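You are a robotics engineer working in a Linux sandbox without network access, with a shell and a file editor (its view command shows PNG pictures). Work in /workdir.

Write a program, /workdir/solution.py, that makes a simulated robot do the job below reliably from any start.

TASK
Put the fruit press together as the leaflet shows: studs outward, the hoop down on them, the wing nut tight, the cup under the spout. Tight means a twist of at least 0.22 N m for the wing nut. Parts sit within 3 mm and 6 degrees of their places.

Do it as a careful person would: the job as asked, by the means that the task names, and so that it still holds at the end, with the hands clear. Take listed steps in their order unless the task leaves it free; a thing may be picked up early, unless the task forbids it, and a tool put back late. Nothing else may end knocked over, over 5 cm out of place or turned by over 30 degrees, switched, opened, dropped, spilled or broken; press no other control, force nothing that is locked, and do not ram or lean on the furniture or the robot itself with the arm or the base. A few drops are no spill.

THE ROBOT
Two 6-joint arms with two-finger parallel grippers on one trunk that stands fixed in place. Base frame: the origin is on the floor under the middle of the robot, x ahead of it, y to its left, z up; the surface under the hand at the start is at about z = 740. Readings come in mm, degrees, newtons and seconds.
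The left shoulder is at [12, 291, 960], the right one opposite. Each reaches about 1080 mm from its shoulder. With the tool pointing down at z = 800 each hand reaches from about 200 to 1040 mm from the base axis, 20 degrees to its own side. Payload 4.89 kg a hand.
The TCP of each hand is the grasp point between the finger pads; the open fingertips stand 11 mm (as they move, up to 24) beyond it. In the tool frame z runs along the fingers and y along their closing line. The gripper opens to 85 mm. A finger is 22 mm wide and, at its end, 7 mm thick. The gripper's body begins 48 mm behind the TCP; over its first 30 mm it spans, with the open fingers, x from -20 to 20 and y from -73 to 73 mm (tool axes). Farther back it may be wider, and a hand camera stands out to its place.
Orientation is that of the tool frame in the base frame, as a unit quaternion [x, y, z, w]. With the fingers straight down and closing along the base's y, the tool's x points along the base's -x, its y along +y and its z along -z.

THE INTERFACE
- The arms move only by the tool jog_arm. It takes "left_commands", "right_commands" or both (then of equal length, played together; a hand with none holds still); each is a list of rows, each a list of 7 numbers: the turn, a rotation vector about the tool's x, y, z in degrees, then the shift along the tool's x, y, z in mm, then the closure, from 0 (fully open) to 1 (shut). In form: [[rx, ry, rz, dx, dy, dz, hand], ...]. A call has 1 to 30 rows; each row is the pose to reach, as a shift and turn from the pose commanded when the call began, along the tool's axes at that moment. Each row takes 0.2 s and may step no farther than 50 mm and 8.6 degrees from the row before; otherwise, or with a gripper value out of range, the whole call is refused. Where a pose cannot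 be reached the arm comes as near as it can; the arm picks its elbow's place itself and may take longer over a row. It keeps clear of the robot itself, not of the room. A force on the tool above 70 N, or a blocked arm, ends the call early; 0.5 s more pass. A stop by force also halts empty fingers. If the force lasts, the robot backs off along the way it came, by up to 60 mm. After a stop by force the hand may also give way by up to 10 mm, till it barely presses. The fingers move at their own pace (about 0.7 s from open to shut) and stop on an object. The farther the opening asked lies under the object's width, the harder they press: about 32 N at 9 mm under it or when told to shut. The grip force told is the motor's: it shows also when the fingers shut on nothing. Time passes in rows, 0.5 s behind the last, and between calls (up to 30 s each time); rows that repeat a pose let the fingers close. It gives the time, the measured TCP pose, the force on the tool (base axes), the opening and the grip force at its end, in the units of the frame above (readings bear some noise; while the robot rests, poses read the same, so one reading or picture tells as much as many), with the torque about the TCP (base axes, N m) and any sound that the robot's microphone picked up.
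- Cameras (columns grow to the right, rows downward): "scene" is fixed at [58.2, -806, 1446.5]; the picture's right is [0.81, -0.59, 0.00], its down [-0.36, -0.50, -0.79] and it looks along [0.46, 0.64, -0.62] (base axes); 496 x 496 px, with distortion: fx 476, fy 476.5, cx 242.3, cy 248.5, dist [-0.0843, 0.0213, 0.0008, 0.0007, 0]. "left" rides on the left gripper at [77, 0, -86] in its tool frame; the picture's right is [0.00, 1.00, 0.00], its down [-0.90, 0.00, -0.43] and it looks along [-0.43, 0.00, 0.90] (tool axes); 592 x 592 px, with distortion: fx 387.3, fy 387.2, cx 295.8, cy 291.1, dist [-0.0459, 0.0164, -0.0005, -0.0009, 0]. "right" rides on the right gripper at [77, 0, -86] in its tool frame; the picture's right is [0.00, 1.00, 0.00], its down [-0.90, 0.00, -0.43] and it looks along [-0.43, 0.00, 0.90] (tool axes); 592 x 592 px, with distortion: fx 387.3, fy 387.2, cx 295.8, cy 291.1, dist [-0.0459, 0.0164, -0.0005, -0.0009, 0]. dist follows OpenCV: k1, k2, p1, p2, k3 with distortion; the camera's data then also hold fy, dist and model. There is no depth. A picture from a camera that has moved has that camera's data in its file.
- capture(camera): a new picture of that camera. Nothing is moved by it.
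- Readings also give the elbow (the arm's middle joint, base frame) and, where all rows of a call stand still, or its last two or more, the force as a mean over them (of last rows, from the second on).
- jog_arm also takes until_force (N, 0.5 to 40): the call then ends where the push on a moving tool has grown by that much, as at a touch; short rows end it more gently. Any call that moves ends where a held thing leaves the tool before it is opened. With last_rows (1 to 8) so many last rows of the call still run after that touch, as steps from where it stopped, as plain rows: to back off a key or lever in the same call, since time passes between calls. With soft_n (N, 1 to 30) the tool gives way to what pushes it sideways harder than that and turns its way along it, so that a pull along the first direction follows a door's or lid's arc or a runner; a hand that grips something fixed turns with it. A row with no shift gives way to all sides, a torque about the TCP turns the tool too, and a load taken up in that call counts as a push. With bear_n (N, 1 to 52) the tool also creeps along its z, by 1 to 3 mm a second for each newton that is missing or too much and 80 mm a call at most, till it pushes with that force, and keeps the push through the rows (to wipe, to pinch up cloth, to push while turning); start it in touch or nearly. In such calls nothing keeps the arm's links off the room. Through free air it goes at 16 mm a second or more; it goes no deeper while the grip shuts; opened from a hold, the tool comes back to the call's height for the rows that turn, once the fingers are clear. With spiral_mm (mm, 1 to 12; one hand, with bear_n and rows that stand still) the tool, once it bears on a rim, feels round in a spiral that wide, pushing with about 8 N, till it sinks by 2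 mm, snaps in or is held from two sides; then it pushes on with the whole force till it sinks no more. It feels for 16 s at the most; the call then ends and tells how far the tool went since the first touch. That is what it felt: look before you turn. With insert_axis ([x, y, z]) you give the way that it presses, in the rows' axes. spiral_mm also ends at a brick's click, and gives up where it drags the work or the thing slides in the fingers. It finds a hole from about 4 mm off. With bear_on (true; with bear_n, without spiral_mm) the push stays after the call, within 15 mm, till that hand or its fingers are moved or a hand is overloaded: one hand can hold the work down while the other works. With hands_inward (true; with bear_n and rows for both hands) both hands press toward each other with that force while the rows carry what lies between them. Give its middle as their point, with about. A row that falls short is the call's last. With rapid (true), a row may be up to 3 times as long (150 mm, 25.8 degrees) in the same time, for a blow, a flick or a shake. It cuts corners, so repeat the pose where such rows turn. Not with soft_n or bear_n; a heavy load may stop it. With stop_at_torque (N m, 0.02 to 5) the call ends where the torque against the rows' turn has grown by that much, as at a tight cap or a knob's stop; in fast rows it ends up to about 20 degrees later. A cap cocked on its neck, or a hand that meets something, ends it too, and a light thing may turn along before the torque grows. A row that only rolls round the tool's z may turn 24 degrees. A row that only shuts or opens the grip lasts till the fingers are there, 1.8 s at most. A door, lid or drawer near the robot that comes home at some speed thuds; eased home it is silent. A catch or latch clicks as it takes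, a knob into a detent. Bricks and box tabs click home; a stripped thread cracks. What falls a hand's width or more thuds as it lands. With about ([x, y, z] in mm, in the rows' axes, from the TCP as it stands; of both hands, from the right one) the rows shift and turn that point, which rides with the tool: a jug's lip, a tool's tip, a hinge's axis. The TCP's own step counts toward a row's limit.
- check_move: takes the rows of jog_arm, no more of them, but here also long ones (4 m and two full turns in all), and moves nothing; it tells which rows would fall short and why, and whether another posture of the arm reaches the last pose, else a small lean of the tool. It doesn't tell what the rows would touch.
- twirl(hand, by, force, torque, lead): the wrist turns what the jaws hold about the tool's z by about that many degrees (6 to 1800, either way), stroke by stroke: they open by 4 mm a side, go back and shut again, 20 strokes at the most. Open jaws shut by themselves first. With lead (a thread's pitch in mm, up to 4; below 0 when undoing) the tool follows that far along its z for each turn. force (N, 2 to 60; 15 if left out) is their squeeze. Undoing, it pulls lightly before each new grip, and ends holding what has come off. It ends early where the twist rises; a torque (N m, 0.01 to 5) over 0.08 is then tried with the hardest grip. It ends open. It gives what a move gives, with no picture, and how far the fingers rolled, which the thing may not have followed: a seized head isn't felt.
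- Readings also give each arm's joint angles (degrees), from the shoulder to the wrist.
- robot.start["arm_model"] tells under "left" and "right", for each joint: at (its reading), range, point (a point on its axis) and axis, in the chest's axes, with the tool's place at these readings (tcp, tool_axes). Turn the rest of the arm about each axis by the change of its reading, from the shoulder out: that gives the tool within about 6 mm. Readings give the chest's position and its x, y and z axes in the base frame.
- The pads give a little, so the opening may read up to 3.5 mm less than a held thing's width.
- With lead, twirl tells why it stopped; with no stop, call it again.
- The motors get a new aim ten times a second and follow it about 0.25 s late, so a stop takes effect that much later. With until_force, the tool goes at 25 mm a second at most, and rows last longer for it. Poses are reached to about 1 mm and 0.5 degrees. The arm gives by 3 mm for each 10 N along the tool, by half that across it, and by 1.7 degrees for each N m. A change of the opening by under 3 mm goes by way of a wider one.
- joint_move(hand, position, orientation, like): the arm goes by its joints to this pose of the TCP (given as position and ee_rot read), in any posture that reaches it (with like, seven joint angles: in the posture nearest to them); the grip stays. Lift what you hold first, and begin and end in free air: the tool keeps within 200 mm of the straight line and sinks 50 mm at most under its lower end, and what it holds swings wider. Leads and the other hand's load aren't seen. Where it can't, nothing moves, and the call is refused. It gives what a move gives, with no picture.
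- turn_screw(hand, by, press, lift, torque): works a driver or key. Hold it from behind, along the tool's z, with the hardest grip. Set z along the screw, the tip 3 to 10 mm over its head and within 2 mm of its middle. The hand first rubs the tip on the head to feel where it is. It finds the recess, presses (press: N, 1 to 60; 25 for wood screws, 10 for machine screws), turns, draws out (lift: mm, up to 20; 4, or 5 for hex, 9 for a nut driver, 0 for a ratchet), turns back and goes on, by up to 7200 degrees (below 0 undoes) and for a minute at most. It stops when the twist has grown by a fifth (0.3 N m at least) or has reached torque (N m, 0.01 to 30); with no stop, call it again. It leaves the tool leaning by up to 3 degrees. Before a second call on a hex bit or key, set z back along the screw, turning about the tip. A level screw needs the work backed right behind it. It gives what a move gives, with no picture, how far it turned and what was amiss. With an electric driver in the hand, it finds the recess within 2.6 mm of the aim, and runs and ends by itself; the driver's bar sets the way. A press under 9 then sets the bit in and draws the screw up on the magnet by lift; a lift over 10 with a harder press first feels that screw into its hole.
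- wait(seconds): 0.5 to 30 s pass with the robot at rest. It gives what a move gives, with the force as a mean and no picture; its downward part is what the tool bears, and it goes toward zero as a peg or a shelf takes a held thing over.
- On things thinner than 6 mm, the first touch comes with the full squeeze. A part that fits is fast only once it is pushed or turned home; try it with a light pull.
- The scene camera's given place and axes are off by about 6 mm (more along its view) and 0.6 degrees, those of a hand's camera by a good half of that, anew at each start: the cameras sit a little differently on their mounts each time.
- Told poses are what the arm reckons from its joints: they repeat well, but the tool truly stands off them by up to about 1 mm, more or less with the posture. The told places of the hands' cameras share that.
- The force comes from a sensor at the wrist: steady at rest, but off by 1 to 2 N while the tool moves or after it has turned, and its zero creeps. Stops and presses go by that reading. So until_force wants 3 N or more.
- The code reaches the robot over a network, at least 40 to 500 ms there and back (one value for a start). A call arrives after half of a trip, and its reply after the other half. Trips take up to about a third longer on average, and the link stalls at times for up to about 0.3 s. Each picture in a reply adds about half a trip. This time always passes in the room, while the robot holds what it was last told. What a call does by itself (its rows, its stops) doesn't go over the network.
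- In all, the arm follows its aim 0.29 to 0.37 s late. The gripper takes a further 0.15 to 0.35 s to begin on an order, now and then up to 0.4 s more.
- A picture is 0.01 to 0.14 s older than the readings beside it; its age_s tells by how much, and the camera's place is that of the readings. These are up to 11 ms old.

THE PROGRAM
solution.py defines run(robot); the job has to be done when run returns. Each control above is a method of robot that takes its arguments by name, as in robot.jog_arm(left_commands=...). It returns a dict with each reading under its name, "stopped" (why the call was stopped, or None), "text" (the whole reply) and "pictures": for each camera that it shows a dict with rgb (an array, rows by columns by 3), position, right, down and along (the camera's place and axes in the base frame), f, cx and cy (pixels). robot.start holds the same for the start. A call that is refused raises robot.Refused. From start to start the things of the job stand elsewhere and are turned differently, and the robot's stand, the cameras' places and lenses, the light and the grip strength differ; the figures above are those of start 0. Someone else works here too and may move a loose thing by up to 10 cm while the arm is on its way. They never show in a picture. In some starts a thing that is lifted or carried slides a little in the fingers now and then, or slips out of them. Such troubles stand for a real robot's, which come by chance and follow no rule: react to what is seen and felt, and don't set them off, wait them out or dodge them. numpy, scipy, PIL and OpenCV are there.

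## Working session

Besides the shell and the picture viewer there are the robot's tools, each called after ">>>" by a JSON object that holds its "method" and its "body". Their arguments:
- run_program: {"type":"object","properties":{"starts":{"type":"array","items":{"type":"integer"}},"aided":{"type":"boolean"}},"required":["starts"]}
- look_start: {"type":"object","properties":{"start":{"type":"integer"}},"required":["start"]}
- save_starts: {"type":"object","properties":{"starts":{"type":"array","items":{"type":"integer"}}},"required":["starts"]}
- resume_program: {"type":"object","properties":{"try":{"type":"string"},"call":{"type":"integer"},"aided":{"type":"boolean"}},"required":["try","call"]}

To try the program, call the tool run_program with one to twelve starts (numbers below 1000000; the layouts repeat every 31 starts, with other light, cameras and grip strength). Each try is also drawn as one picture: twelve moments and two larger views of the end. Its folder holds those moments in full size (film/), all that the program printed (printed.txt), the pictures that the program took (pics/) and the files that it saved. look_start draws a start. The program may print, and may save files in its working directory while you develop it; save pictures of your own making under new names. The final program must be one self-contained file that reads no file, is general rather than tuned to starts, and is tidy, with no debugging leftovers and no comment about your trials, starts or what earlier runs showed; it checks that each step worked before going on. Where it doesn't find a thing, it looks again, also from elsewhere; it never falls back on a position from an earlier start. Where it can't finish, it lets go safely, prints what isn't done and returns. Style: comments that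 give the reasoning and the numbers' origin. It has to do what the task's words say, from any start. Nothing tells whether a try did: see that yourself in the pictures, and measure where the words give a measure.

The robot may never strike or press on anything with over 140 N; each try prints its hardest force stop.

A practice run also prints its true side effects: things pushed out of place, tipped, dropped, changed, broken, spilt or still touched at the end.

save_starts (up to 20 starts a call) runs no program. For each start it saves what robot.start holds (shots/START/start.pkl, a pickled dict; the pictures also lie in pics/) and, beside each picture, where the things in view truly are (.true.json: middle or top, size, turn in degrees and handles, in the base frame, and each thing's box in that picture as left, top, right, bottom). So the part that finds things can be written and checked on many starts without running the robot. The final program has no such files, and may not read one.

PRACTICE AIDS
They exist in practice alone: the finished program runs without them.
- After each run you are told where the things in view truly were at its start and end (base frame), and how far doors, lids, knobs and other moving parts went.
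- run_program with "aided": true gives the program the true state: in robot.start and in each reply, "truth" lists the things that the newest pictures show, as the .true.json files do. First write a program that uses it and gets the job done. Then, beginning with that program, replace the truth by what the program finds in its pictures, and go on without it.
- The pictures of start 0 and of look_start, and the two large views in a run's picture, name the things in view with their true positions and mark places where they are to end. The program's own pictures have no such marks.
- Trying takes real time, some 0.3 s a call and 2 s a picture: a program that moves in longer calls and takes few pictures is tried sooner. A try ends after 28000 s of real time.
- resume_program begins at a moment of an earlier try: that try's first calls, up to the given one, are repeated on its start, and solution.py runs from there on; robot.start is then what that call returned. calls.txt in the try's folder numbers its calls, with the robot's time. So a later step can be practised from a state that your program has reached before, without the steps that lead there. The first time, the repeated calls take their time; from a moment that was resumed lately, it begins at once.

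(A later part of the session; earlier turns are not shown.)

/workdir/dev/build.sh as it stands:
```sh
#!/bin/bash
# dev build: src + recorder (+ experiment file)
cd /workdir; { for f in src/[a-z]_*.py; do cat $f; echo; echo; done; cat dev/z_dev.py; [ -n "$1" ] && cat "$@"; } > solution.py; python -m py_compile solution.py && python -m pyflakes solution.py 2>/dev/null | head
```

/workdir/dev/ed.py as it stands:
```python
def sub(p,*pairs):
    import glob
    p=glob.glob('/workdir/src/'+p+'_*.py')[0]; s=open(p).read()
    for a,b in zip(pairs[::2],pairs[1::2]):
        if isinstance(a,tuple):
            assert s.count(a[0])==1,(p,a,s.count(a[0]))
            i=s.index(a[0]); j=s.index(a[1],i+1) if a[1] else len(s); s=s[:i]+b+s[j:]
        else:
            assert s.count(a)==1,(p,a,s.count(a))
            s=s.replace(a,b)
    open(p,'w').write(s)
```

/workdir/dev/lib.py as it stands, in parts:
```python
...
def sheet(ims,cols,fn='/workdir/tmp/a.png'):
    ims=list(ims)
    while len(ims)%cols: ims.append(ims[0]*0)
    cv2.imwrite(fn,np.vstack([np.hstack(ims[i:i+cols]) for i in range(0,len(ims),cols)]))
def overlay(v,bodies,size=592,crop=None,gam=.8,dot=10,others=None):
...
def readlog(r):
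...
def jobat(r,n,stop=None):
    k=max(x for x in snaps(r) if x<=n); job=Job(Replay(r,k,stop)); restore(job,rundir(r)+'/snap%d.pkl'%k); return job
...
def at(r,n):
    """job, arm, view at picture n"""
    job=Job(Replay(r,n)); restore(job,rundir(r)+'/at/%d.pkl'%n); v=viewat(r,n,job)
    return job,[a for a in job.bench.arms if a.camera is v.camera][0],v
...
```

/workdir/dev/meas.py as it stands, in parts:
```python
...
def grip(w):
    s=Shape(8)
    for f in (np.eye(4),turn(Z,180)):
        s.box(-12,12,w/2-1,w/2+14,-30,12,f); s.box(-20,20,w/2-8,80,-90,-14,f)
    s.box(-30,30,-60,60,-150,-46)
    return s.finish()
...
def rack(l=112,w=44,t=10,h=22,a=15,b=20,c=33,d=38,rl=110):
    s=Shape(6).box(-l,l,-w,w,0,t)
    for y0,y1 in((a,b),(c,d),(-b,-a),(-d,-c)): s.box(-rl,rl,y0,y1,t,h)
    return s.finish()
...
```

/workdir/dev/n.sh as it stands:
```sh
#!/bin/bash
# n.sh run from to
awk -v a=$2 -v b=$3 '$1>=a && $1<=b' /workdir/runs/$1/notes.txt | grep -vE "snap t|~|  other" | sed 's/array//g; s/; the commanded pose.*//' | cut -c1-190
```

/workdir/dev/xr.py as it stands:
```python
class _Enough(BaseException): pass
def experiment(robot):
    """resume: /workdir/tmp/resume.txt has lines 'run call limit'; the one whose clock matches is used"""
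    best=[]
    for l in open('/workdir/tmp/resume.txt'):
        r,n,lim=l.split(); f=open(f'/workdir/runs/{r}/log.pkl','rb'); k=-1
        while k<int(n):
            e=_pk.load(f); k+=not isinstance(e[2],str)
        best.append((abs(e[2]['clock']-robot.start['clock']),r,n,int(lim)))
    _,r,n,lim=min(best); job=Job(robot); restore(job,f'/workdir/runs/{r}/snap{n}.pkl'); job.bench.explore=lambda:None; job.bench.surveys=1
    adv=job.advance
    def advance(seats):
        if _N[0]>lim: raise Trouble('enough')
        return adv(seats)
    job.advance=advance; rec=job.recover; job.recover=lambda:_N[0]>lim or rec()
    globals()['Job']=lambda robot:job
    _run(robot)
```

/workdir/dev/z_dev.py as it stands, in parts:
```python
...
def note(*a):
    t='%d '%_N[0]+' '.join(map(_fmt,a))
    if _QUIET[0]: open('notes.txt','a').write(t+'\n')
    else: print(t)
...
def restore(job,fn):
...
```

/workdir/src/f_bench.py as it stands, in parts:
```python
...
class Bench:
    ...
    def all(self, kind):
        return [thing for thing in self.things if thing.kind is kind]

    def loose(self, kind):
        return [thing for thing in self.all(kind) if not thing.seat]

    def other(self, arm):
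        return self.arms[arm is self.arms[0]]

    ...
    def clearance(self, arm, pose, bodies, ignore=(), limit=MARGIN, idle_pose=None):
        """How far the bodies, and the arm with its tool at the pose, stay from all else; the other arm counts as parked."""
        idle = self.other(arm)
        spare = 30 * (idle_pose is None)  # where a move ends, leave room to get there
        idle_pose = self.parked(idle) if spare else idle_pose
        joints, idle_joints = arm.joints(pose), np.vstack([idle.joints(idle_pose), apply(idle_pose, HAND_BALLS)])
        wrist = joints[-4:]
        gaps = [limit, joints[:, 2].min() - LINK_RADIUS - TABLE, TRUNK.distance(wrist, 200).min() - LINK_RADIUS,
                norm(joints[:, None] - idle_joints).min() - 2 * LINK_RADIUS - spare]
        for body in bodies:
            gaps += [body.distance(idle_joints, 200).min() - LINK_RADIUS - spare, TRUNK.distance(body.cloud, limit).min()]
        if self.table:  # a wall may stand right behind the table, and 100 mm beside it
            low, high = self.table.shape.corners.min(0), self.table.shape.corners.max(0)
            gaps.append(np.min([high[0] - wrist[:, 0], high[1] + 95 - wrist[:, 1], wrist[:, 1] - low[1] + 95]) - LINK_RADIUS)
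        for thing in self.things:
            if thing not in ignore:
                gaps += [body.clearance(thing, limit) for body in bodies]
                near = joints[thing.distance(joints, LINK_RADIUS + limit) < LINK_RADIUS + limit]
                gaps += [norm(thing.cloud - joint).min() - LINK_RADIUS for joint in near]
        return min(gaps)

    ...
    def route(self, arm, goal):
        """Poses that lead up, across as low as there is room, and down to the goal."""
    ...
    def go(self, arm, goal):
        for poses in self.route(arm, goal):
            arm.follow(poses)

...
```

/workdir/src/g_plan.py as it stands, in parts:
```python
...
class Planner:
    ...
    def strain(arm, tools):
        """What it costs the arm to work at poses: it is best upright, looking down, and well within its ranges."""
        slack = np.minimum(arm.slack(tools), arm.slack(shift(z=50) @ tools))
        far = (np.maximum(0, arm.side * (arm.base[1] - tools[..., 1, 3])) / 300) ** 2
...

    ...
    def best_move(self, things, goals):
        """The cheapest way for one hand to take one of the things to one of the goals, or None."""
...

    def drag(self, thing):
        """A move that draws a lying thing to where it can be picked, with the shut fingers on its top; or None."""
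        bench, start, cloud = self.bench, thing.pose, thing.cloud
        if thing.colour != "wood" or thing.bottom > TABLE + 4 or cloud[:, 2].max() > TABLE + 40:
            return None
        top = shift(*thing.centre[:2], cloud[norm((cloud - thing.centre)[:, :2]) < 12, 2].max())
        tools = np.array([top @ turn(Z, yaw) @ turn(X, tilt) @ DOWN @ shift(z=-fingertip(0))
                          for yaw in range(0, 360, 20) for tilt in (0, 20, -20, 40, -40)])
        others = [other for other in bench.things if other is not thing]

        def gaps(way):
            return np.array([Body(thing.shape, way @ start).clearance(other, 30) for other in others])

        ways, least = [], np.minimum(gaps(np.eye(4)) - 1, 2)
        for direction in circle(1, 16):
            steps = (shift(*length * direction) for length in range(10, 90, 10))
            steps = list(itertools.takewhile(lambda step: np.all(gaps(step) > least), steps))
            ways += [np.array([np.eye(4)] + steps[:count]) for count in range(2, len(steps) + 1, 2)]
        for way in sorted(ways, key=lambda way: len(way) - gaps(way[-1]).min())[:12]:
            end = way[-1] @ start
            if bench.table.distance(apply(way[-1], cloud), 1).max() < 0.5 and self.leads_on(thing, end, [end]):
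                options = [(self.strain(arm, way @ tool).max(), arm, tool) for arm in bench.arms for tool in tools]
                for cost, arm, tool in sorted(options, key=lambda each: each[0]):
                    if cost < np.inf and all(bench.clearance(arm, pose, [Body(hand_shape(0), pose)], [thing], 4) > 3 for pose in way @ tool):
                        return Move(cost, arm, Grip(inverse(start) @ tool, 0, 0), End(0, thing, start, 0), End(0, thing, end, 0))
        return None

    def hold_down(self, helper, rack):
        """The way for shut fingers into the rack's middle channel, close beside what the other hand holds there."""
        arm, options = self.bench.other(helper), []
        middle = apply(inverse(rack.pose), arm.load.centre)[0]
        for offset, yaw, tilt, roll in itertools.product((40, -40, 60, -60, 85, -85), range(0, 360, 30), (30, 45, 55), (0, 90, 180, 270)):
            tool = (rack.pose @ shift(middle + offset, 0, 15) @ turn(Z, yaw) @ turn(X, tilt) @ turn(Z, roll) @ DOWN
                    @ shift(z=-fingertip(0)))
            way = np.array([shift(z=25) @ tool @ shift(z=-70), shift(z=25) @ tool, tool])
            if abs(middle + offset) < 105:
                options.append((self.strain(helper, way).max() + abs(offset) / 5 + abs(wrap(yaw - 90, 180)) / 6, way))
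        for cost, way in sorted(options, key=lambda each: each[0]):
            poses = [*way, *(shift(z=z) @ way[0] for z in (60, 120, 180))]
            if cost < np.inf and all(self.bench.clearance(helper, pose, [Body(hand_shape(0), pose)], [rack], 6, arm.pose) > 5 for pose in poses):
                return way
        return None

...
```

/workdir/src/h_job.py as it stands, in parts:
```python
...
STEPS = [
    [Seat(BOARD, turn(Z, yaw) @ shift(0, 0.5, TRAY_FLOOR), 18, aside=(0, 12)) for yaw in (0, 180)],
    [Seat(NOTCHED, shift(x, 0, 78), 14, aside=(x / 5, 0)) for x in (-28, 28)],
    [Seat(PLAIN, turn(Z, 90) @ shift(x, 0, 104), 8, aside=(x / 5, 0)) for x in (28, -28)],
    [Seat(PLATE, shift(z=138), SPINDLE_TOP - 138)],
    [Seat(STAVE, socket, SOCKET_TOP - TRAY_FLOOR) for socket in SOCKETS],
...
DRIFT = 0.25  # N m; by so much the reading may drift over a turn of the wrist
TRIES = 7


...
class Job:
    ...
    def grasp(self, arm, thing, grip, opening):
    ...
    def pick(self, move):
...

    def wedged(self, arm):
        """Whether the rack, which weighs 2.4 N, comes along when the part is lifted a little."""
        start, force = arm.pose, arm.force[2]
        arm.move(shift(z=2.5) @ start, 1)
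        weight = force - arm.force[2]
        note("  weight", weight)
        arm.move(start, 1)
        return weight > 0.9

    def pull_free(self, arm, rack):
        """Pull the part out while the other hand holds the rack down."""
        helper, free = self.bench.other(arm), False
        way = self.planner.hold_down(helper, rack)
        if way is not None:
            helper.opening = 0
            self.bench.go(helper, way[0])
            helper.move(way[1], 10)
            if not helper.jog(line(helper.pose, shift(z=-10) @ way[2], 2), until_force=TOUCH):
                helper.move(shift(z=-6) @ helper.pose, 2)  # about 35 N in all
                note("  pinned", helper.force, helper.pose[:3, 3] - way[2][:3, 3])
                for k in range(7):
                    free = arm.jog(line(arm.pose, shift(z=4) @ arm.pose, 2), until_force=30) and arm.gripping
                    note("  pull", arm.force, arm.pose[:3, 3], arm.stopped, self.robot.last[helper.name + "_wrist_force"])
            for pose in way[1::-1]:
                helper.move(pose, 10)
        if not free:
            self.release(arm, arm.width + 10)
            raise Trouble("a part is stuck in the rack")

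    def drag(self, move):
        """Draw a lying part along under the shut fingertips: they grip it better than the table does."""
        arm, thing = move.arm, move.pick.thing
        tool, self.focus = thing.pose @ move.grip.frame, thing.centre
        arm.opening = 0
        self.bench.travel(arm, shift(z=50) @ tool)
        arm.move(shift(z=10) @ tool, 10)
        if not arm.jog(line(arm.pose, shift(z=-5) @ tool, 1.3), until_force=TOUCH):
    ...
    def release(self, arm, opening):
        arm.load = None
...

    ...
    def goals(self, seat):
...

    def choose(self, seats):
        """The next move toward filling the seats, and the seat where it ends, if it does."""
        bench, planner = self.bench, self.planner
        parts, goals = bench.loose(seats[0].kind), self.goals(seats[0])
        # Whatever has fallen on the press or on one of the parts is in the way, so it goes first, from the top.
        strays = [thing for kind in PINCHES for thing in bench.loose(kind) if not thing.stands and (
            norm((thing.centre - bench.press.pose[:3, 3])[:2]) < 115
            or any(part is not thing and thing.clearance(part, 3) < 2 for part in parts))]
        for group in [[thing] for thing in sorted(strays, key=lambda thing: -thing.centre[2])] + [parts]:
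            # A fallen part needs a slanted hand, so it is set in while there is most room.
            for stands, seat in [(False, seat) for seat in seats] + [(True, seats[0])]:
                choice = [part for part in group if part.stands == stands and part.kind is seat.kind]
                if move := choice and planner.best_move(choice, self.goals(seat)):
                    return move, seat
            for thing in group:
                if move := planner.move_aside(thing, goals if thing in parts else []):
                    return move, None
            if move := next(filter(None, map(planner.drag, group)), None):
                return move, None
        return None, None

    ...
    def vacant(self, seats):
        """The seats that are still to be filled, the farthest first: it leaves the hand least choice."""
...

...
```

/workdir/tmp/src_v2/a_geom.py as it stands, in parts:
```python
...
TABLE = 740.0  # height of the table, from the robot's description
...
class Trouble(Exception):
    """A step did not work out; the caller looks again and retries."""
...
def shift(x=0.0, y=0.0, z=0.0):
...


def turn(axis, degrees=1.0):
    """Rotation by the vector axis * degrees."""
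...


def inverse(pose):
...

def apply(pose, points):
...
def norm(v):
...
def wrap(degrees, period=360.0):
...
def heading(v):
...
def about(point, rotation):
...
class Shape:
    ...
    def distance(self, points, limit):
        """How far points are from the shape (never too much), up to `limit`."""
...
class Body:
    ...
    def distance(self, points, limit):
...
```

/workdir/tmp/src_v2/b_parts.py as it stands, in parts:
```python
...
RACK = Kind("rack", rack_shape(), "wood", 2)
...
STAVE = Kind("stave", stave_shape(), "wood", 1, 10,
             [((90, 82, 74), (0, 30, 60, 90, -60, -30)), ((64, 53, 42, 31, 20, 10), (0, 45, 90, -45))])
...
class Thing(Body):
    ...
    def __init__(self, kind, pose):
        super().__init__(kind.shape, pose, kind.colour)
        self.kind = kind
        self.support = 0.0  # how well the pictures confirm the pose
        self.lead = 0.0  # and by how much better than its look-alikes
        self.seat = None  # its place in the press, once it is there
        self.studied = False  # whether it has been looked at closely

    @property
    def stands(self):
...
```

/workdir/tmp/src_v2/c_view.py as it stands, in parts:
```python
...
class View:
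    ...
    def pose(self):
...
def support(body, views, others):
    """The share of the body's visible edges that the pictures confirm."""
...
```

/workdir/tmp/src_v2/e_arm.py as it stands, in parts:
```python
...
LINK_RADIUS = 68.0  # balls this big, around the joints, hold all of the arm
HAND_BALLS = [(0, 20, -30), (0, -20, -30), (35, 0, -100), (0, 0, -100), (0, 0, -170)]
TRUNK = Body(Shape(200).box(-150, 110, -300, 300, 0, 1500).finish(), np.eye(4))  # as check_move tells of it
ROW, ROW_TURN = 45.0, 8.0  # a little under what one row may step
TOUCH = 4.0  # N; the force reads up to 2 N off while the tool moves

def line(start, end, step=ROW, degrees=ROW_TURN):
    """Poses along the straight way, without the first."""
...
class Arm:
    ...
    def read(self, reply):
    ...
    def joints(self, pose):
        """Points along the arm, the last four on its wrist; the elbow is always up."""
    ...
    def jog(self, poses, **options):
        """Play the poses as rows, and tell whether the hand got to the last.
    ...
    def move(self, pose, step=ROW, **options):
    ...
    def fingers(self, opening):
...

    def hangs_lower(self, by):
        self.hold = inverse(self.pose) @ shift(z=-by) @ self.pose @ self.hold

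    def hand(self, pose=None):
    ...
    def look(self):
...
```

```bash
cd /workdir; python - <<'E'
exec(open('dev/ed.py').read())
sub('f',("        joints, idle_joints =","        if self.table:"),'''        joints, idle_joints = arm.joints(pose), idle.joints(idle_pose)
        wrist, idle_balls = joints[-4:], np.vstack([idle_joints, apply(idle_pose, HAND_BALLS)])
        gaps = [limit, joints[:, 2].min() - LINK_RADIUS - TABLE, TRUNK.distance(wrist, 200).min() - LINK_RADIUS,
                norm(joints[:, None] - idle_balls).min() - 2 * LINK_RADIUS - spare]
        for body in bodies:
            gaps += [body.distance(idle_joints, 200).min() - LINK_RADIUS - spare,
                     body.clearance(idle.hand(idle_pose), limit + spare) - spare, TRUNK.distance(body.cloud, limit).min()]
''')
sub('b',"        self.studied = False  # whether it has been looked at closely\n","        self.studied = False  # whether it has been looked at closely\n        self.stuck = False  # whether it could not be got out of the rack\n")
sub('h',"            self.release(arm, arm.width + 10)\n","            arm.load.stuck = True\n            self.release(arm, arm.width + 10)\n",
"        parts, goals = bench.loose(seats[0].kind), self.goals(seats[0])\n","        parts, goals = bench.loose(seats[0].kind), self.goals(seats[0])\n        parts = [part for part in parts if not part.stuck] or parts  # two hands need the room of the others\n")
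E
cat > tmp/t.py <<'E'
exec(open('/workdir/dev/lib.py').read())
job=jobat('022_start125',309); b=job.bench; P=job.planner; R=b.all(RACK)[0]
m,seat=job.choose(job.vacant(STEPS[4])); a=m.arm; a.pose=m.pick.pose@m.grip.frame; a.load=m.pick.thing; a.width=10
for k in range(2):
    t0=time.time(); w=P.hold_down(b.other(a),R); print(a.pose[:3,3],w is not None and w[2],time.time()-t0)
    if w is not None: print([len(x) for x in b.route(b.other(a),w[0])])
    for t in b.loose(STAVE):
        if t is not a.load: b.things.remove(t)
E
python tmp/t.py
```

```text
[609.65 307.07 850.15] False 0.6646015644073486
[609.65 307.07 850.15] [[ -0.    -1.     0.   612.07]
 [ -0.87   0.     0.5  213.22]
 [ -0.5    0.    -0.87 775.78]
 [  0.     0.     0.     1.  ]] 0.2075498104095459
[25, 4]
```

```bash
cd /workdir; dev/build.sh dev/xr.py
```

```text
(no output)
```

>>> {"method": "resume_program", "body": {"try": "022_start125", "call": 309}}

```text
start 125: the program ran to its end; ended at 708 s after 0 calls; force stops 0; side effects: none; picture: runs/023_start125/film.png
truly, at the start (base frame, mm): press base middle [765.0, -31.0, 825.0], turned -91.0 degrees; basket stave middle [530.0, 322.0, 789.0], turned 127.0 degrees; basket stave middle [716.0, 400.0, 789.0], turned 106.0 degrees; basket stave middle [541.0, 111.0, 789.0], turned -33.0 degrees; basket stave middle [610.0, 310.0, 800.0], turned -180.0 degrees; basket stave middle [615.0, 366.0, 799.0], turned 122.0 degrees; basket stave middle [614.0, 464.0, 789.0], turned 173.0 degrees; basket stave middle [557.0, 451.0, 789.0], turned 176.0 degrees; basket stave middle [541.0, 237.0, 789.0], turned 169.0 degrees; basket stave middle [601.0, 104.0, 789.0], turned 164.0 degrees; basket stave middle [635.0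, 165.0, 799.0], turned -90.0 degrees; iron hoop middle [851.0, 338.0, 748.0], turned 88.0 degrees; half round board middle [579.0, -357.0, 754.0], turned -87.0 degrees; notched block middle [835.0, -275.0, 757.0], turned 22.0 degrees; plain block middle [637.0, -563.0, 757.0], turned 144.0 degrees; half round board middle [698.0, -317.0, 754.0], turned -124.0 degrees
truly, at the end (base frame, mm): press base middle [765.0, -31.0, 825.0], turned -91.0 degrees; basket stave middle [740.0, 85.0, 853.0], turned -163.0 degrees; basket stave middle [849.0, 4.0, 853.0], turned 90.0 degrees; basket stave middle [832.0, -45.0, 853.0], turned 53.0 degrees; basket stave middle [610.0, 310.0, 800.0], turned 180.0 degrees; basket stave middle [790.0, -74.0, 853.0], turned 17.0 degrees; basket stave middle [833.0, 54.0, 853.0], turned 125.0 degrees; basket stave middle [791.0, 84.0, 853.0], turned 161.0 degrees; basket stave middle [541.0, 237.0, 789.0], turned 169.0 degrees; basket stave middle [601.0, 104.0, 789.0], turned 164.0 degrees; basket stave middle [738.0, -74.0, 853.0], turned -19.0 degrees; iron hoop middle [851.0, 338.0, 748.0], turned 88.0 degrees; half round board middle [803.0, 4.0, 818.0], turned -91.0 degrees; notched block middle [765.0, 33.0, 835.0], turned -91.0 degrees; plain block middle [793.0, 5.0, 861.0], turned 179.0 degrees; half round board middle [727.0, 6.0, 818.0], turned 90.0 degrees
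.py", line 2164, in run
    if 'experiment' in globals(): experiment(robot)
                                  ~~~~~~~~~~^^^^^^^
  File "solution.py", line 2177, in experiment
    best.append((abs(e[2]['clock']-robot.start['clock']),r,n,int(lim)))
                     ~~~~^^^^^^^^^
KeyError: 'clock'
```

```bash
cd /workdir; python - <<'E'
s=open('dev/xr.py').read()
s=s.replace("k+=not isinstance(e[2],str)","k+=not isinstance(e[2],str)\n            if not isinstance(e[2],str) and 'clock' in e[2]: c=e[2]['clock']").replace("abs(e[2]['clock']-robot.start['clock'])","abs(c-robot.start['clock'])")
open('dev/xr.py','w').write(s)
import pickle
print(pickle.load(open('runs/023_start125/log.pkl','rb'))[2].keys())
E
dev/build.sh dev/xr.py
```

```text
dict_keys(['stopped', 'text', 'clock', 'left_position', 'left_ee_rot', 'left_wrist_force', 'left_wrist_torque', 'left_width', 'left_grip_force', 'left_joint angles', 'left_elbow', 'right_position', 'right_ee_rot', 'right_wrist_force', 'right_wrist_torque', 'right_width', 'right_grip_force', 'right_joint angles', 'right_elbow', 'chest position', 'chest axes', 'taken', 'pictures', 'arm_model'])
```

>>> {"method": "resume_program", "body": {"try": "022_start125", "call": 309}}

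```text
start 125: the program ran to its end; ended at 959 s after 94 calls; force stops 0; side effects: fp rack on the floor; fp stave on the floor; picture: runs/024_start125/film.png
truly, at the start (base frame, mm): press base middle [765.0, -31.0, 825.0], turned -91.0 degrees; basket stave middle [530.0, 322.0, 789.0], turned 127.0 degrees; basket stave middle [716.0, 400.0, 789.0], turned 106.0 degrees; basket stave middle [541.0, 111.0, 789.0], turned -33.0 degrees; basket stave middle [610.0, 310.0, 800.0], turned -180.0 degrees; basket stave middle [615.0, 366.0, 799.0], turned 122.0 degrees; basket stave middle [614.0, 464.0, 789.0], turned 173.0 degrees; basket stave middle [557.0, 451.0, 789.0], turned 176.0 degrees; basket stave middle [541.0, 237.0, 789.0], turned 169.0 degrees; basket stave middle [601.0, 104.0, 789.0], turned 164.0 degrees; basket stave middle [635.0, 165.0, 799.0], turned -90.0 degrees; iron hoop middle [851.0, 338.0, 748.0], turned 88.0 degrees; half round board middle [579.0, -357.0, 754.0], turned -87.0 degrees; notched block middle [835.0, -275.0, 757.0], turned 22.0 degrees; plain block middle [637.0, -563.0, 757.0], turned 144.0 degrees; half round board middle [698.0, -317.0, 754.0], turned -124.0 degrees
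truly, at the end (base frame, mm): press base middle [765.0, -31.0, 825.0], turned -91.0 degrees; basket stave middle [740.0, 84.0, 853.0], turned -163.0 degrees; basket stave middle [331.0, 272.0, 61.0], turned 77.0 degrees; basket stave middle [833.0, 54.0, 853.0], turned 125.0 degrees; basket stave middle [791.0, 84.0, 853.0], turned 161.0 degrees; basket stave middle [698.0, 55.0, 853.0], turned -127.0 degrees; basket stave middle [697.0, -43.0, 853.0], turned -54.0 degrees; iron hoop middle [851.0, 338.0, 748.0], turned 88.0 degrees; notched block middle [765.0, 33.0, 835.0], turned -91.0 degrees; plain block middle [793.0, 5.0, 861.0], turned 179.0 degrees; half round board middle [727.0, 6.0, 818.0], turned 90.0 degrees; notched block middle [765.0, -23.0, 835.0], turned -90.0 degrees; plain block middle [737.0, 5.0, 861.0], turned 179.0 degrees; pressure plate middle [764.0, 4.0, 887.0], turned -81.0 degrees; juice cup middle [572.0, -206.0, 757.0], turned -43.0 degrees
Trying again: a part is stuck in the rack.
Trying again: the left arm stopped short: stopped in row 19 (left hand): the held thing left the tool; the commanded pose is now the measured one.
Trying again: enough.
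Trying again: enough.
Trying again: enough.
Trying again: enough.
Trying again: enough.
Trying again: enough.
Not done: stave, hoop, wing nut, cup
```

```bash
cd /workdir; dev/n.sh 024_start125 0 200 | grep -vE "press|width|load"
```

```text
3 pick left stave 9.80 tilt 0 [0.4 0.7] 0.75 5.63
8   weight 2.50
12 TROUBLE a part is stuck in the rack
20 pick left stave 9.80 tilt 0 [-0.1 0.1] 0.75 4.48
31   peck 0 0 [0.1 -0.2 0.2] True
35   sits [0.6 0 0.1 0 -0.2 0] 0.77 3.01
39 pick right stave 9.80 tilt 15 [0.2 -0.1] 0.80 5.30
51   peck 0 0 [-0.1 0.3 -0.2] True
55   sits [0.6 -0.2 0.1 0.3 -0.1 0.3] 0.76 2.95
58 pick left stave 9.80 tilt 0 [0.1 0.2] 0.77 5.28
63   weight 1.20
70   pinned [-0.2 0.5 10.8] [-0.1 0 1.6]
71   pull [0.4 0.4 -6.8] [609.1 306.8 848] None [-0.9, -0.1, 12.8]
72   pull [0.8 -0.5 -9.4] [609 306.6 851.5] None [-1.6, -0.9, 15.4]
73   pull [0.7 -1.7 -10.7] [609 307.1 854.9] None [-1.6, -0.7, 17.8]
74   pull [1.7 -1.5 -11.5] [609.1 306.8 859] None [-2.3, -0.3, 20.8]
75   pull [0.8 -0.9 -12.7] [609.2 306.4 862.1] None [-2.7, -1.9, 22.5]
76   pull [1.8 -0.9 -14.2] [609.2 306.4 866] None [-3.8, -1.8, 25.6]
77   pull [3.3 -2.1 -16.8] [608.9 306 873.3] None [-3.8, -1.2, 30.6]
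82 STOPPED stopped in row 19 (left hand): the held thing left the tool
82 TROUBLE the left arm stopped short: stopped in row 19 (left hand): the held thing left the tool
93 gone rack [612 264.8 752.8] 0.00
93 gather [] missing [('rack', 1), ('stave', 1)]
93 TROUBLE enough
93 TROUBLE enough
93 TROUBLE enough
93 TROUBLE enough
93 TROUBLE enough
93 TROUBLE enough
94 END real 288 cpu 46 clock 959
```

```bash
cd /workdir; cat > tmp/t.py <<'E'
exec(open('/workdir/dev/lib.py').read())
L=readlog('022_start148')
for n,(name,kw,rep) in enumerate(L):
    if 'left_commands' in kw and norm(np.array(rep['left_position'][:2])-(558,517))<15: print(n,rep['left_position'],rep['left_width'],rep['left_wrist_force']); last=n
print(L[last+1][2]['left_wrist_force'])
ims=[]
for r,n in (('022_start148',max(k for k in range(last) if L[k][0]=='capture')),('024_start125',58),('022_start125',322),('022_start125',338)):
    job,arm,v=at(r,n); c=(558,517,760,50) if '148' in r else (610,308,765,50) if '024' in r else (583,169,818,90)
    ims.append(overlay(v,[],400,crop=c))
sheet(ims,4)
E
python tmp/t.py
```

```text
322 [559.9, 515.2, 968.3] 85.2 [-7.4, -0.9, -3.1]
323 [560.0, 515.2, 907.8] 85.2 [-7.8, -0.9, -3.1]
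325 [560.0, 515.3, 908.0] 29.4 [-7.6, -0.9, -3.0]
326 [559.7, 514.7, 880.7] 29.4 [-8.1, -1.0, -2.8]
327 [560.0, 514.9, 852.9] 29.4 [-0.2, -0.2, 0.2]
328 [560.0, 514.9, 852.9] 9.9 [-0.2, -0.1, -0.2]
329 [559.9, 514.7, 872.6] 9.9 [0.1, 0.4, -1.0]
[1.3, -0.1, 0.1]
```

View /workdir/tmp/a.png

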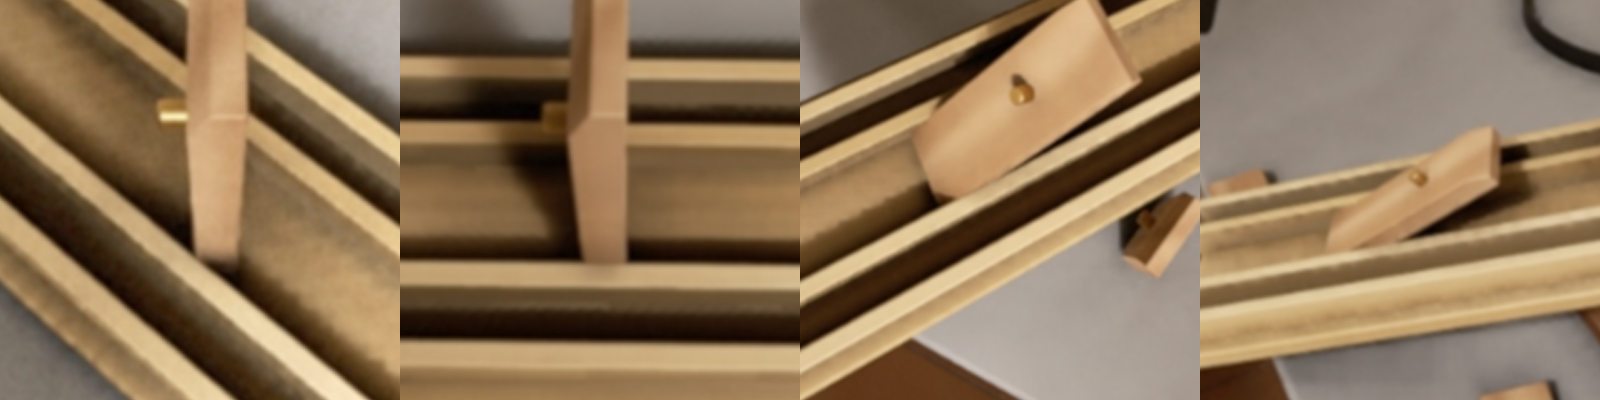

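```bash
cd /workdir; cat > tmp/t.py <<'E'
exec(open('/workdir/dev/lib.py').read())
L=readlog('024_start125')
for n in range(62,80): r=L[n][2]; print(n,r['left_position'][2],r['left_wrist_force'][2],r['left_wrist_torque'],r['right_position'],r['right_wrist_force'][2],(r['stopped'] or '')[:20])
job,arm,v=at('022_start148',324); R=job.bench.all(RACK)[0]
for n in range(324,400):
    if readlog('022_start148')[n][0]=='capture':
        job,arm,v=at('022_start148',n); R=job.bench.all(RACK)[0]; print(n,round(support(R,[v],job.bench.things),2),end='; ')
E
python tmp/t.py; echo; sed -n '1,2p;366,369p' runs/024_start125/calls.txt | cut -c1-100; wc -l runs/024_start125/calls.txt
```

```text
62 845.5 0.1 [0.11, 0.0, 0.07] [399.7, -554.7, 1097.8] -2.7 
63 847.6 -1.1 [0.02, 0.05, 0.0] [399.7, -554.7, 1097.8] -2.5 
64 845.8 -0.3 [0.06, 0.0, 0.02] [399.7, -554.7, 1097.8] -2.6 
65 846.0 0.0 [0.05, -0.02, 0.01] [666.4, -22.3, 967.9] 0.0 
66 846.0 -0.4 [0.06, 0.05, 0.02] [611.5, 178.5, 942.0] 0.9 
67 846.0 -1.0 [0.03, 0.04, 0.02] [612.2, 177.8, 860.6] 1.0 
68 846.0 -0.1 [0.07, -0.02, 0.0] [612.0, 213.3, 799.7] 0.8 
69 845.9 -0.2 [0.06, 0.01, 0.03] [611.8, 213.4, 776.7] 0.5 stopped in row 15 (r
70 845.9 -0.6 [0.15, 0.06, 0.01] [611.7, 213.3, 776.6] 10.8 
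71 847.6 -6.8 [-0.09, -0.08, 0.03] [611.8, 213.1, 777.3] 12.8 
72 851.1 -9.4 [-0.06, -0.04, 0.02] [611.9, 213.0, 778.8] 15.4 
73 854.5 -10.7 [-0.14, -0.09, 0.04] [611.9, 213.5, 780.3] 17.8 
74 858.6 -11.5 [-0.17, -0.04, 0.04] [612.0, 213.2, 781.6] 20.8 
75 861.7 -12.7 [-0.12, -0.15, 0.03] [612.1, 213.2, 783.0] 22.5 
76 865.6 -14.2 [-0.09, -0.06, 0.03] [612.1, 213.3, 784.5] 25.6 
77 872.9 -16.8 [-0.03, -0.12, 0.08] [612.4, 214.0, 787.5] 30.6 
78 878.0 -1.3 [0.01, 0.01, 0.01] [611.6, 213.2, 793.8] -0.4 
79 877.7 -1.7 [-0.08, 0.03, 0.0] [612.8, 178.2, 860.8] -0.6 
324 0.56; 332 0.64; 339 0.61; 341 0.64; 350 0.0; 357 0.53; 360 0.62; 368 0.12; 375 0.69; 378 0.0; 386 0.0; 393 0.0; 397 0.0; 
1 0.2 s capture
2 0.8 s capture
366 840.4 s jog_arm
367 840.8 s capture
368 842.9 s jog_arm
369 844.5 s jog_arm
403 runs/024_start125/calls.txt
```

```bash
cd /workdir; python - <<'E'
exec(open('dev/ed.py').read())
sub('g',"""            if abs(middle + offset) < 105:
                options.append((self.strain(helper, way).max() + abs(offset) / 5 + abs(wrap(yaw - 90, 180)) / 6, way))
""","""            lost = abs(offset) / (rack.shape.size[0] / 2 - np.sign(offset) * middle + 1)  # leverage, as the rack tips on its end
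            if 0 < lost < 0.7:
                options.append((self.strain(helper, way).max() + 100 * lost + abs(wrap(yaw - 90, 180)) / 6, way))
""","(40, -40, 60, -60, 85, -85)","(25, -25, 40, -40, 60, -60, 85, -85)")
E
cat > dev/x7.py <<'E'
def experiment(robot):
    job=Job(robot); b=job.bench; restore(job,'/workdir/runs/024_start125/at/58.pkl'); a,h=b.arms; t=b.loose(STAVE)[0]; R=b.all(RACK)[0]
    m=job.planner.best_move([t],job.goals(job.vacant(STEPS[4])[0]))
    job.grasp(a,t,m.grip,m.pick.opening); a.load,a.hold=t,inverse(m.grip.frame)
    way=job.planner.hold_down(h,R); note('way',way[2][:3,2:].T)
    h.opening=0; b.go(h,way[0]); h.move(way[1],10); h.jog(line(h.pose,shift(z=-10)@way[2],2),until_force=TOUCH)
    def st(k):
        h.read(robot.last); note(k,a.force,a.torque*10,a.pose[:3,3],heading(a.pose[:,0]),a.width,'H',h.force,h.pose[:3,3],bool(a.stopped))
    try: h.jog([h.pose]*10,bear_n=50,bear_on=True,insert_axis=(-h.pose[2,:3]).tolist())
    except robot.Refused:
        for k in range(4): h.jog(line(h.pose,shift(z=-7)@h.pose,2))
    note(robot.last['text'][:200]); st('pin')
    for k in range(4):
        a.jog(line(a.pose,shift(z=3)@a.pose,1)); st('pull')
    for k in range(9):
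        a.jog(line(a.pose,about(a.pose[:3,3],turn(Z,6))@a.pose,1,2)); st('twist')
    for k in range(5):
        a.jog(line(a.pose,shift(z=3)@a.pose,1)); st('pull')
    a.look()
E
dev/build.sh dev/x7.py
```

```text
(no output)
```

>>> {"method": "resume_program", "body": {"try": "024_start125", "call": 367}}

```text
start 125: the program ran to its end; ended at 905 s after 29 calls; force stops 0; side effects: fp rack is still touched; fp stave is still touched; picture: runs/025_start125/film.png
truly, at the start (base frame, mm): press base middle [765.0, -31.0, 825.0], turned -91.0 degrees; basket stave middle [530.0, 322.0, 789.0], turned 127.0 degrees; basket stave middle [716.0, 400.0, 789.0], turned 106.0 degrees; basket stave middle [541.0, 111.0, 789.0], turned -33.0 degrees; basket stave middle [610.0, 310.0, 800.0], turned -180.0 degrees; basket stave middle [615.0, 366.0, 799.0], turned 122.0 degrees; basket stave middle [614.0, 464.0, 789.0], turned 173.0 degrees; basket stave middle [557.0, 451.0, 789.0], turned 176.0 degrees; basket stave middle [541.0, 237.0, 789.0], turned 169.0 degrees; basket stave middle [601.0, 104.0, 789.0], turned 164.0 degrees; basket stave middle [635.0, 165.0, 799.0], turned -90.0 degrees; iron hoop middle [851.0, 338.0, 748.0], turned 88.0 degrees; half round board middle [579.0, -357.0, 754.0], turned -87.0 degrees; notched block middle [835.0, -275.0, 757.0], turned 22.0 degrees; plain block middle [637.0, -563.0, 757.0], turned 144.0 degrees; half round board middle [698.0, -317.0, 754.0], turned -124.0 degrees
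truly, at the end (base frame, mm): press base middle [765.0, -31.0, 825.0], turned -91.0 degrees; basket stave middle [600.0, 305.0, 811.0], turned -165.0 degrees; basket stave middle [790.0, -74.0, 853.0], turned 17.0 degrees; basket stave middle [697.0, -43.0, 853.0], turned -54.0 degrees; basket stave middle [738.0, -74.0, 853.0], turned -19.0 degrees; iron hoop middle [851.0, 338.0, 748.0], turned 88.0 degrees; plain block middle [737.0, 5.0, 861.0], turned 179.0 degrees; pressure plate middle [764.0, 4.0, 887.0], turned -81.0 degrees; juice cup middle [572.0, -206.0, 757.0], turned -43.0 degrees; stave holder middle [613.0, 265.0, 753.0], turned -76.0 degrees
```

```bash
cd /workdir; dev/n.sh 025_start125 0 200
```

```text
4   width 9.90 9.80
4 way [0 0.8 -0.6 611.8 250.1 768.8]
10 clock: 869.5
10 pin [0.3 -0.6 0.2] [0.7 0.1 -0.4] [609.4 306.7 846.3] -179.20 9.90 H [-8.9 -7.1 49.7] [611.6 248.5 773.2] False
11 pull [3.2 -0.4 -7.5] [1.2 -1.2 -0.2] [609.1 306.9 846.6] -179.08 9.90 H [-8.9 -7.5 49.7] [611.6 248.5 773.2] False
12 pull [4.1 -0.3 -11.4] [0.8 -2.1 -0.1] [608.9 306.9 847] -179.08 9.90 H [-9.1 -7.6 49.8] [611.6 248.5 773.2] False
13 pull [5.9 -0.4 -18.9] [0.8 -2.7 -0.1] [608.6 307 847.9] -179.08 9.90 H [-9.7 -7.9 50.1] [611.7 248.5 773.2] False
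14 pull [8.4 0.4 -24.3] [0.7 -2.1 -0.1] [608.7 306.9 848.9] -179.08 9.90 H [-9.6 -7.5 50.5] [611.7 248.6 773.2] False
15 twist [4.9 0.7 -20.8] [0.5 -0.7 -7.6] [608.4 307.4 850.4] -174.73 10.80 H [-7.6 -4.9 49.8] [611.9 249.5 773.4] False
16 twist [3.9 1.1 -19.2] [1.7 0 -9.6] [608.4 307.1 851.2] -168.86 12.70 H [-7.4 -5.2 49.7] [611.9 249.5 773.4] False
17 twist [3.9 1.1 -17] [2.9 1.8 -10.7] [608.1 307.1 852.4] -163.20 15.20 H [-7.4 -4.7 49.6] [611.9 249.5 773.4] False
18 twist [3 0.3 -14.5] [5.1 1.9 -12.6] [608.2 306.8 852.9] -157.27 17.70 H [-6.7 -4.6 49.6] [612.1 249.6 773.4] False
19 twist [-2.8 -1.6 -11.5] [4 5.6 -10.6] [606.4 306.6 854.2] -151.15 15.50 H [4.6 -2.7 48.7] [616.1 249.1 773.3] False
20 twist [-1.1 -1.2 -12.2] [5 4.1 -12.8] [607.5 306.8 854.8] -145.56 18.00 H [5.3 -2.5 47.5] [616.1 249.1 773.3] False
21 twist [-1.2 -1.6 -10.4] [6.9 3.7 -14.9] [607.9 306.9 855.2] -139.65 20.80 H [4.6 -3.1 48.1] [616.1 249.1 773.3] False
22 twist [0.7 -0.6 -11.5] [7.4 4.6 -10.7] [608.2 307.2 855.5] -132.87 23.60 H [4.5 -2.6 48.1] [616.1 249.1 773.3] False
23 twist [2.4 -0.2 -9.6] [9.3 4.5 -10.3] [609 307.8 855.9] -126.92 25.70 H [4.8 -2.2 48.2] [616 249.1 773.3] False
24 pull [3.1 -0.8 -16] [8.7 5 -10.1] [608.4 307.4 856.4] -126.92 25.10 H [4.1 -2.7 48.2] [615.8 249.1 773.3] False
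25 pull [4.4 -0.8 -17.2] [9 5.2 -8.5] [609.1 307.8 859.1] -126.51 23.60 H [3.4 -3.2 48.4] [615.5 249.1 773.2] False
26 pull [6.5 -1.1 -17.2] [8.6 4.8 -7.3] [609.4 308.1 862.2] -126.25 21.70 H [2 -3.8 48.4] [615 249 773.2] False
27 pull [6.1 -1.3 -18.6] [8.7 3.8 -6.3] [609.2 308.2 864.2] -126.10 20.50 H [1.5 -4.3 47.8] [614.6 249.1 773.1] False
28 pull [6.6 -0.8 -18.9] [8.6 3.9 -5.2] [609.5 307.4 867.1] -125.90 18.90 H [-0.4 -4.5 49.2] [614.3 249.1 773.1] False
29 END real 92 cpu 2 clock 904
```

```bash
cd /workdir; python - <<'E'
s=open('dev/x7.py').read()
s=s[:s.index("    for k in range(4):\n        a.jog")]+'''    for k in range(14):
        a.jog(line(a.pose,shift(z=3)@a.pose,1)); st('pull')
    a.look()
'''
s=s.replace("note(k,a.force,a.torque*10,a.pose[:3,3],heading(a.pose[:,0]),a.width,'H',h.force,h.pose[:3,3],bool(a.stopped))","note(k,a.force,a.pose[2,3],a.width,'H',h.force[2],h.pose[2,3])")
open('dev/x7.py','w').write(s)
E
dev/build.sh dev/x7.py
```

```text
(no output)
```

>>> {"method": "resume_program", "body": {"try": "024_start125", "call": 367}}

```text
start 125: the program ran to its end; ended at 898 s after 25 calls; force stops 0; side effects: fp rack is still touched; picture: runs/026_start125/film.png
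truly, at the start (base frame, mm): press base middle [765.0, -31.0, 825.0], turned -91.0 degrees; basket stave middle [530.0, 322.0, 789.0], turned 127.0 degrees; basket stave middle [716.0, 400.0, 789.0], turned 106.0 degrees; basket stave middle [541.0, 111.0, 789.0], turned -33.0 degrees; basket stave middle [610.0, 310.0, 800.0], turned -180.0 degrees; basket stave middle [615.0, 366.0, 799.0], turned 122.0 degrees; basket stave middle [614.0, 464.0, 789.0], turned 173.0 degrees; basket stave middle [557.0, 451.0, 789.0], turned 176.0 degrees; basket stave middle [541.0, 237.0, 789.0], turned 169.0 degrees; basket stave middle [601.0, 104.0, 789.0], turned 164.0 degrees; basket stave middle [635.0, 165.0, 799.0], turned -90.0 degrees; iron hoop middle [851.0, 338.0, 748.0], turned 88.0 degrees; half round board middle [579.0, -357.0, 754.0], turned -87.0 degrees; notched block middle [835.0, -275.0, 757.0], turned 22.0 degrees; plain block middle [637.0, -563.0, 757.0], turned 144.0 degrees; half round board middle [698.0, -317.0, 754.0], turned -124.0 degrees
truly, at the end (base frame, mm): press base middle [765.0, -31.0, 825.0], turned -91.0 degrees; basket stave middle [611.0, 310.0, 810.0], turned -179.0 degrees; basket stave middle [790.0, -74.0, 853.0], turned 17.0 degrees; basket stave middle [738.0, -74.0, 853.0], turned -19.0 degrees; iron hoop middle [851.0, 338.0, 748.0], turned 88.0 degrees; juice cup middle [572.0, -206.0, 757.0], turned -43.0 degrees; stave holder middle [612.0, 266.0, 753.0], turned -89.0 degrees
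```

```bash
cd /workdir; dev/n.sh 026_start125 10 200
```

```text
10 clock: 869.1
10 pin [-0.6 -0.9 0.1] 846.30 9.90 H 50.30 773.17
11 pull [3 -0.5 -6.4] 846.50 9.90 H 50.00 773.17
12 pull [4 -0.7 -10.9] 847.00 9.90 H 50.30 773.17
13 pull [5.3 -0.8 -16.4] 847.90 9.90 H 50.10 773.17
14 pull [6.2 -0.9 -25.8] 848.90 9.90 H 50.50 773.17
15 pull [5.3 -0.1 -27.4] 850.30 9.90 H 50.40 773.17
16 pull [4.7 0.4 -27.7] 853.10 9.90 H 50.70 773.17
17 pull [3.7 0.9 -28.3] 855.80 9.90 H 50.40 773.27
18 pull [2.5 0.1 -26.8] 859.50 9.90 H 50.00 773.27
19 pull [0.3 0 -28.7] 864.60 9.90 H 50.10 773.07
20 STOPPED stopped in row 5 (left hand): the held thing left the tool
20 pull [0.1 -0.9 -1] 888.40 0.00 H 49.30 773.07
21 pull [-0.3 -0.5 -0.6] 890.90 0.00 H 49.10 773.07
22 pull [-0.6 -0.5 -0.6] 893.50 0.00 H 49.20 773.07
23 pull [-0.2 -0.4 -0.3] 896.40 0.00 H 49.10 773.07
24 pull [-0.4 -0.3 -0.4] 899.70 0.00 H 49.10 773.07
25 END real 76 cpu 1 clock 898
```

```bash
cd /workdir; python - <<'E'
s=open('dev/x7.py').read()
s=s[:s.index("    for k in range(14):")]+'''    for k in range(14):
        p=shift(z=min(6,(19+a.force[2])/1.8))@a.pose
        a.jog(line(a.pose,p,1)+[p]*12); st('pull')
        if a.pose[2,3]>880: break
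    a.look()
'''
open('dev/x7.py','w').write(s)
E
dev/build.sh dev/x7.py
```

```text
(no output)
```

>>> {"method": "resume_program", "body": {"try": "024_start125", "call": 367}}

```text
start 125: the program ran to its end; ended at 923 s after 23 calls; force stops 0; side effects: fp rack is still touched; fp stave is still touched; picture: runs/027_start125/film.png
truly, at the start (base frame, mm): press base middle [765.0, -31.0, 825.0], turned -91.0 degrees; basket stave middle [530.0, 322.0, 789.0], turned 127.0 degrees; basket stave middle [716.0, 400.0, 789.0], turned 106.0 degrees; basket stave middle [541.0, 111.0, 789.0], turned -33.0 degrees; basket stave middle [610.0, 310.0, 800.0], turned -180.0 degrees; basket stave middle [615.0, 366.0, 799.0], turned 122.0 degrees; basket stave middle [614.0, 464.0, 789.0], turned 173.0 degrees; basket stave middle [557.0, 451.0, 789.0], turned 176.0 degrees; basket stave middle [541.0, 237.0, 789.0], turned 169.0 degrees; basket stave middle [601.0, 104.0, 789.0], turned 164.0 degrees; basket stave middle [635.0, 165.0, 799.0], turned -90.0 degrees; iron hoop middle [851.0, 338.0, 748.0], turned 88.0 degrees; half round board middle [579.0, -357.0, 754.0], turned -87.0 degrees; notched block middle [835.0, -275.0, 757.0], turned 22.0 degrees; plain block middle [637.0, -563.0, 757.0], turned 144.0 degrees; half round board middle [698.0, -317.0, 754.0], turned -124.0 degrees
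truly, at the end (base frame, mm): press base middle [765.0, -31.0, 825.0], turned -91.0 degrees; basket stave middle [611.0, 309.0, 838.0], turned -179.0 degrees; basket stave middle [790.0, -74.0, 853.0], turned 17.0 degrees; basket stave middle [697.0, -43.0, 853.0], turned -54.0 degrees; basket stave middle [738.0, -74.0, 853.0], turned -19.0 degrees; iron hoop middle [851.0, 338.0, 748.0], turned 88.0 degrees; juice cup middle [572.0, -206.0, 757.0], turned -43.0 degrees; stave holder middle [612.0, 264.0, 753.0], turned -90.0 degrees
```

```bash
cd /workdir; dev/n.sh 027_start125 10 200
```

```text
10 clock: 869.1
10 pin [-0.3 -1.2 0] 845.90 9.90 H 49.90 773.17
11 pull [3.6 -0.8 -10.2] 847.20 9.90 H 49.80 773.17
12 pull [5.7 -0.9 -19.6] 849.30 9.90 H 50.40 773.17
13 pull [3.9 -0.4 -15.5] 850.90 9.90 H 49.70 773.17
14 pull [3.4 -0.6 -16.6] 852.50 9.90 H 50.00 773.17
15 pull [3.1 -0.6 -16.9] 854.10 9.90 H 49.70 773.17
16 pull [2.6 -0.6 -14.6] 855.40 9.90 H 49.90 773.17
17 pull [3.1 -0.4 -16.5] 857.40 9.90 H 49.90 773.17
18 pull [2.9 -0.3 -17] 859.00 9.90 H 49.70 773.17
19 pull [-0.2 -0.5 -0.4] 865.30 9.90 H 49.20 773.27
20 pull [-0.1 -0.3 -0.2] 871.10 9.90 H 48.80 773.17
21 pull [-0.7 -0.7 -0.6] 877.80 9.90 H 48.80 773.17
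22 pull [-0.3 -0.7 -1] 883.80 9.90 H 48.70 773.17
23 END real 106 cpu 1 clock 922
```

```bash
cd /workdir; python - <<'E'
exec(open('dev/ed.py').read())
sub('h',("    def wedged(self, arm):","    def drag(self"),'''    def wedged(self, arm):
        """Whether the rack, which weighs 2.4 N, comes along by one end at least when the part is lifted a little."""
        start, before = arm.pose, arm.weigh()
        arm.move(shift(z=3.5) @ start, 1)
        weight = arm.weigh() - before
        note("  weight", weight)
        arm.move(start, 1)
        return weight > 0.9

    def pull_free(self, arm, rack):
        """Ease the part out with a steady pull, while the other hand holds the rack down."""
        helper, start, free = self.bench.other(arm), arm.pose, False
        way = self.planner.hold_down(helper, rack)
        if way is not None:
            helper.opening = 0
            self.bench.go(helper, way[0])
            helper.move(way[1], 10)
            helper.jog(line(helper.pose, shift(z=-10) @ way[2], 2), until_force=TOUCH)
            if abs(helper.pose[2, 3] - way[2][2, 3]) < 8:
                helper.jog([helper.pose] * 10, bear_n=HOLD_DOWN, bear_on=True, insert_axis=(-helper.pose[2, :3]).tolist())
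                for _ in range(30):
                    goal = shift(z=min(6, (PULL + arm.force[2]) / STIFFNESS)) @ arm.pose
                    steady = arm.jog(line(arm.pose, goal, 1) + [goal] * 12) and arm.gripping
                    if not steady or arm.pose[2, 3] > start[2, 3] + 22:
                        free = steady and arm.force[2] > -TOUCH
                        break
            if not free:
                arm.fingers(arm.width + 10)
            for pose in way[1::-1]:
                helper.jog(line(helper.pose, pose, 10))
        if not free:
            arm.load.stuck, arm.load.pose = True, start @ arm.hold
            self.release(arm, arm.width + 10)
            raise Trouble("a part is stuck in the rack")

''',"TRIES = 7\n","PULL, HOLD_DOWN = 19.0, 48.0  # N; the pads slip at about 27, and the rack levers against the hand that holds it\nTRIES = 7\n")
sub('e',"    def hangs_lower(",'''    def weigh(self):
        self.read(self.robot.wait(seconds=1))
        return -self.force[2]

    def hangs_lower(''',"TOUCH = 4.0","STIFFNESS = 1.8  # N for each mm that the hand is held back, as measured\nTOUCH = 4.0")
E
dev/n.sh 022_start132 455 485 | grep -v press;  dev/n.sh 022_start132 625 746 | awk 'NR<16||NR>30'; dev/n.sh 022_start153 436 480
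```

```text
455   sits [-1.6 1.5 0.1 -0.3 -0.3 0.3] 0.80 0.00
458 pick left wing nut 24.60 tilt 0 [1.2 0.3] 0.49 0.00
462   width 24.10 24.60
467   load [-0.2 0 0.5 0 -0.9 -0.1] 0.40 0.40 
467 TROUBLE the wing nut has shifted in the hand
483 pick left wing nut 24.60 tilt 0 [-0.8 -0.1] 0.64 0.00
627 pick left cup 56 tilt 15 [0.3 -0.1] 0.60 0.00
631   width 54.80 56
639   press [-2.8 -0.6 -1.3 0 -0.1 0] 0.66
639   load [-0.7 0.3 0 0.2 1.7 0] 0.62 0.62 
642   peck 0 0 [-0.2 0 3.7] True
645   peck 1 0 [0.3 0.1 3.3] True
648   peck -1 0 [0.3 0.3 3.7] True
652   press [0.3 -0.3 0.4 0 0 0] 0.63
652   load [0.5 -0.2 0 -0.1 -0.1 0] 0.60 0.60 
655   peck 0 0 [0.1 0.1 3.1] True
658   peck 1 0 [0.2 0.1 2.7] True
661   peck -1 0 [-0.1 -0.5 3] True
664   peck 0 1 [-0.2 -0.4 2.9] True
667   peck 0 -1 [-0.4 0.6 3.1] True
671   press [-0.3 0.1 -0.3 0 0 0] 0.62
734   press [0 0.3 0.1 0 0 0] 0.64
734   load [1.8 0 0 0.1 0.5 0] 0.69 0.69 
737   peck 0 0 [-0.4 0 2.2] True
740   peck 1 0 [0.3 -0.4 0.1] True
744   press [2.6 0.1 0.5 0.1 0.1 -0.1] 0.67
744   sits [0.2 0.4 -0.6 -0.1 -0.6 -0.4] 0.69 0.00
746 END real 2559 cpu 261 clock 1798
439   press [0 -0.1 0.3 0 0 0.2] 0.56
439   sits [0.8 -1.2 0.1 -0.4 -0.1 0.3] 0.65 0.00
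442 pick left wing nut 24.60 tilt 0 [0.2 0.5] 0.62 0.00
446   width 14.80 24.60
447 TROUBLE the fingers missed the wing nut
458 gone wing nut [524.2 -14.2 754.5] 0.00
458 gather [('wing nut', ([504.,  73., 754.]), ([-0.,  0.,  1.]), 0.62)] missing []
462 pick left wing nut 24.60 tilt 0 [0.3 1.1] 0.62 0.00
466   width 24.80 24.60
469   press [-0.1 0.4 0 0 0.1 -0.4] 0.56
469   load [-0.4 0.1 0.4 0.2 -0.7 0] 0.59 0.59 
472   peck 0 0 [0.1 -0.2 -0.5] True
475   stroke 40 None 1.83 [7.2 3.3 5] -164.96
476   torque 0.15
480   press [0.1 0 -0.2 0 0.1 0] 0.59
480   nut 8.64 [-0.2 0.2 8.8] 0.59
```

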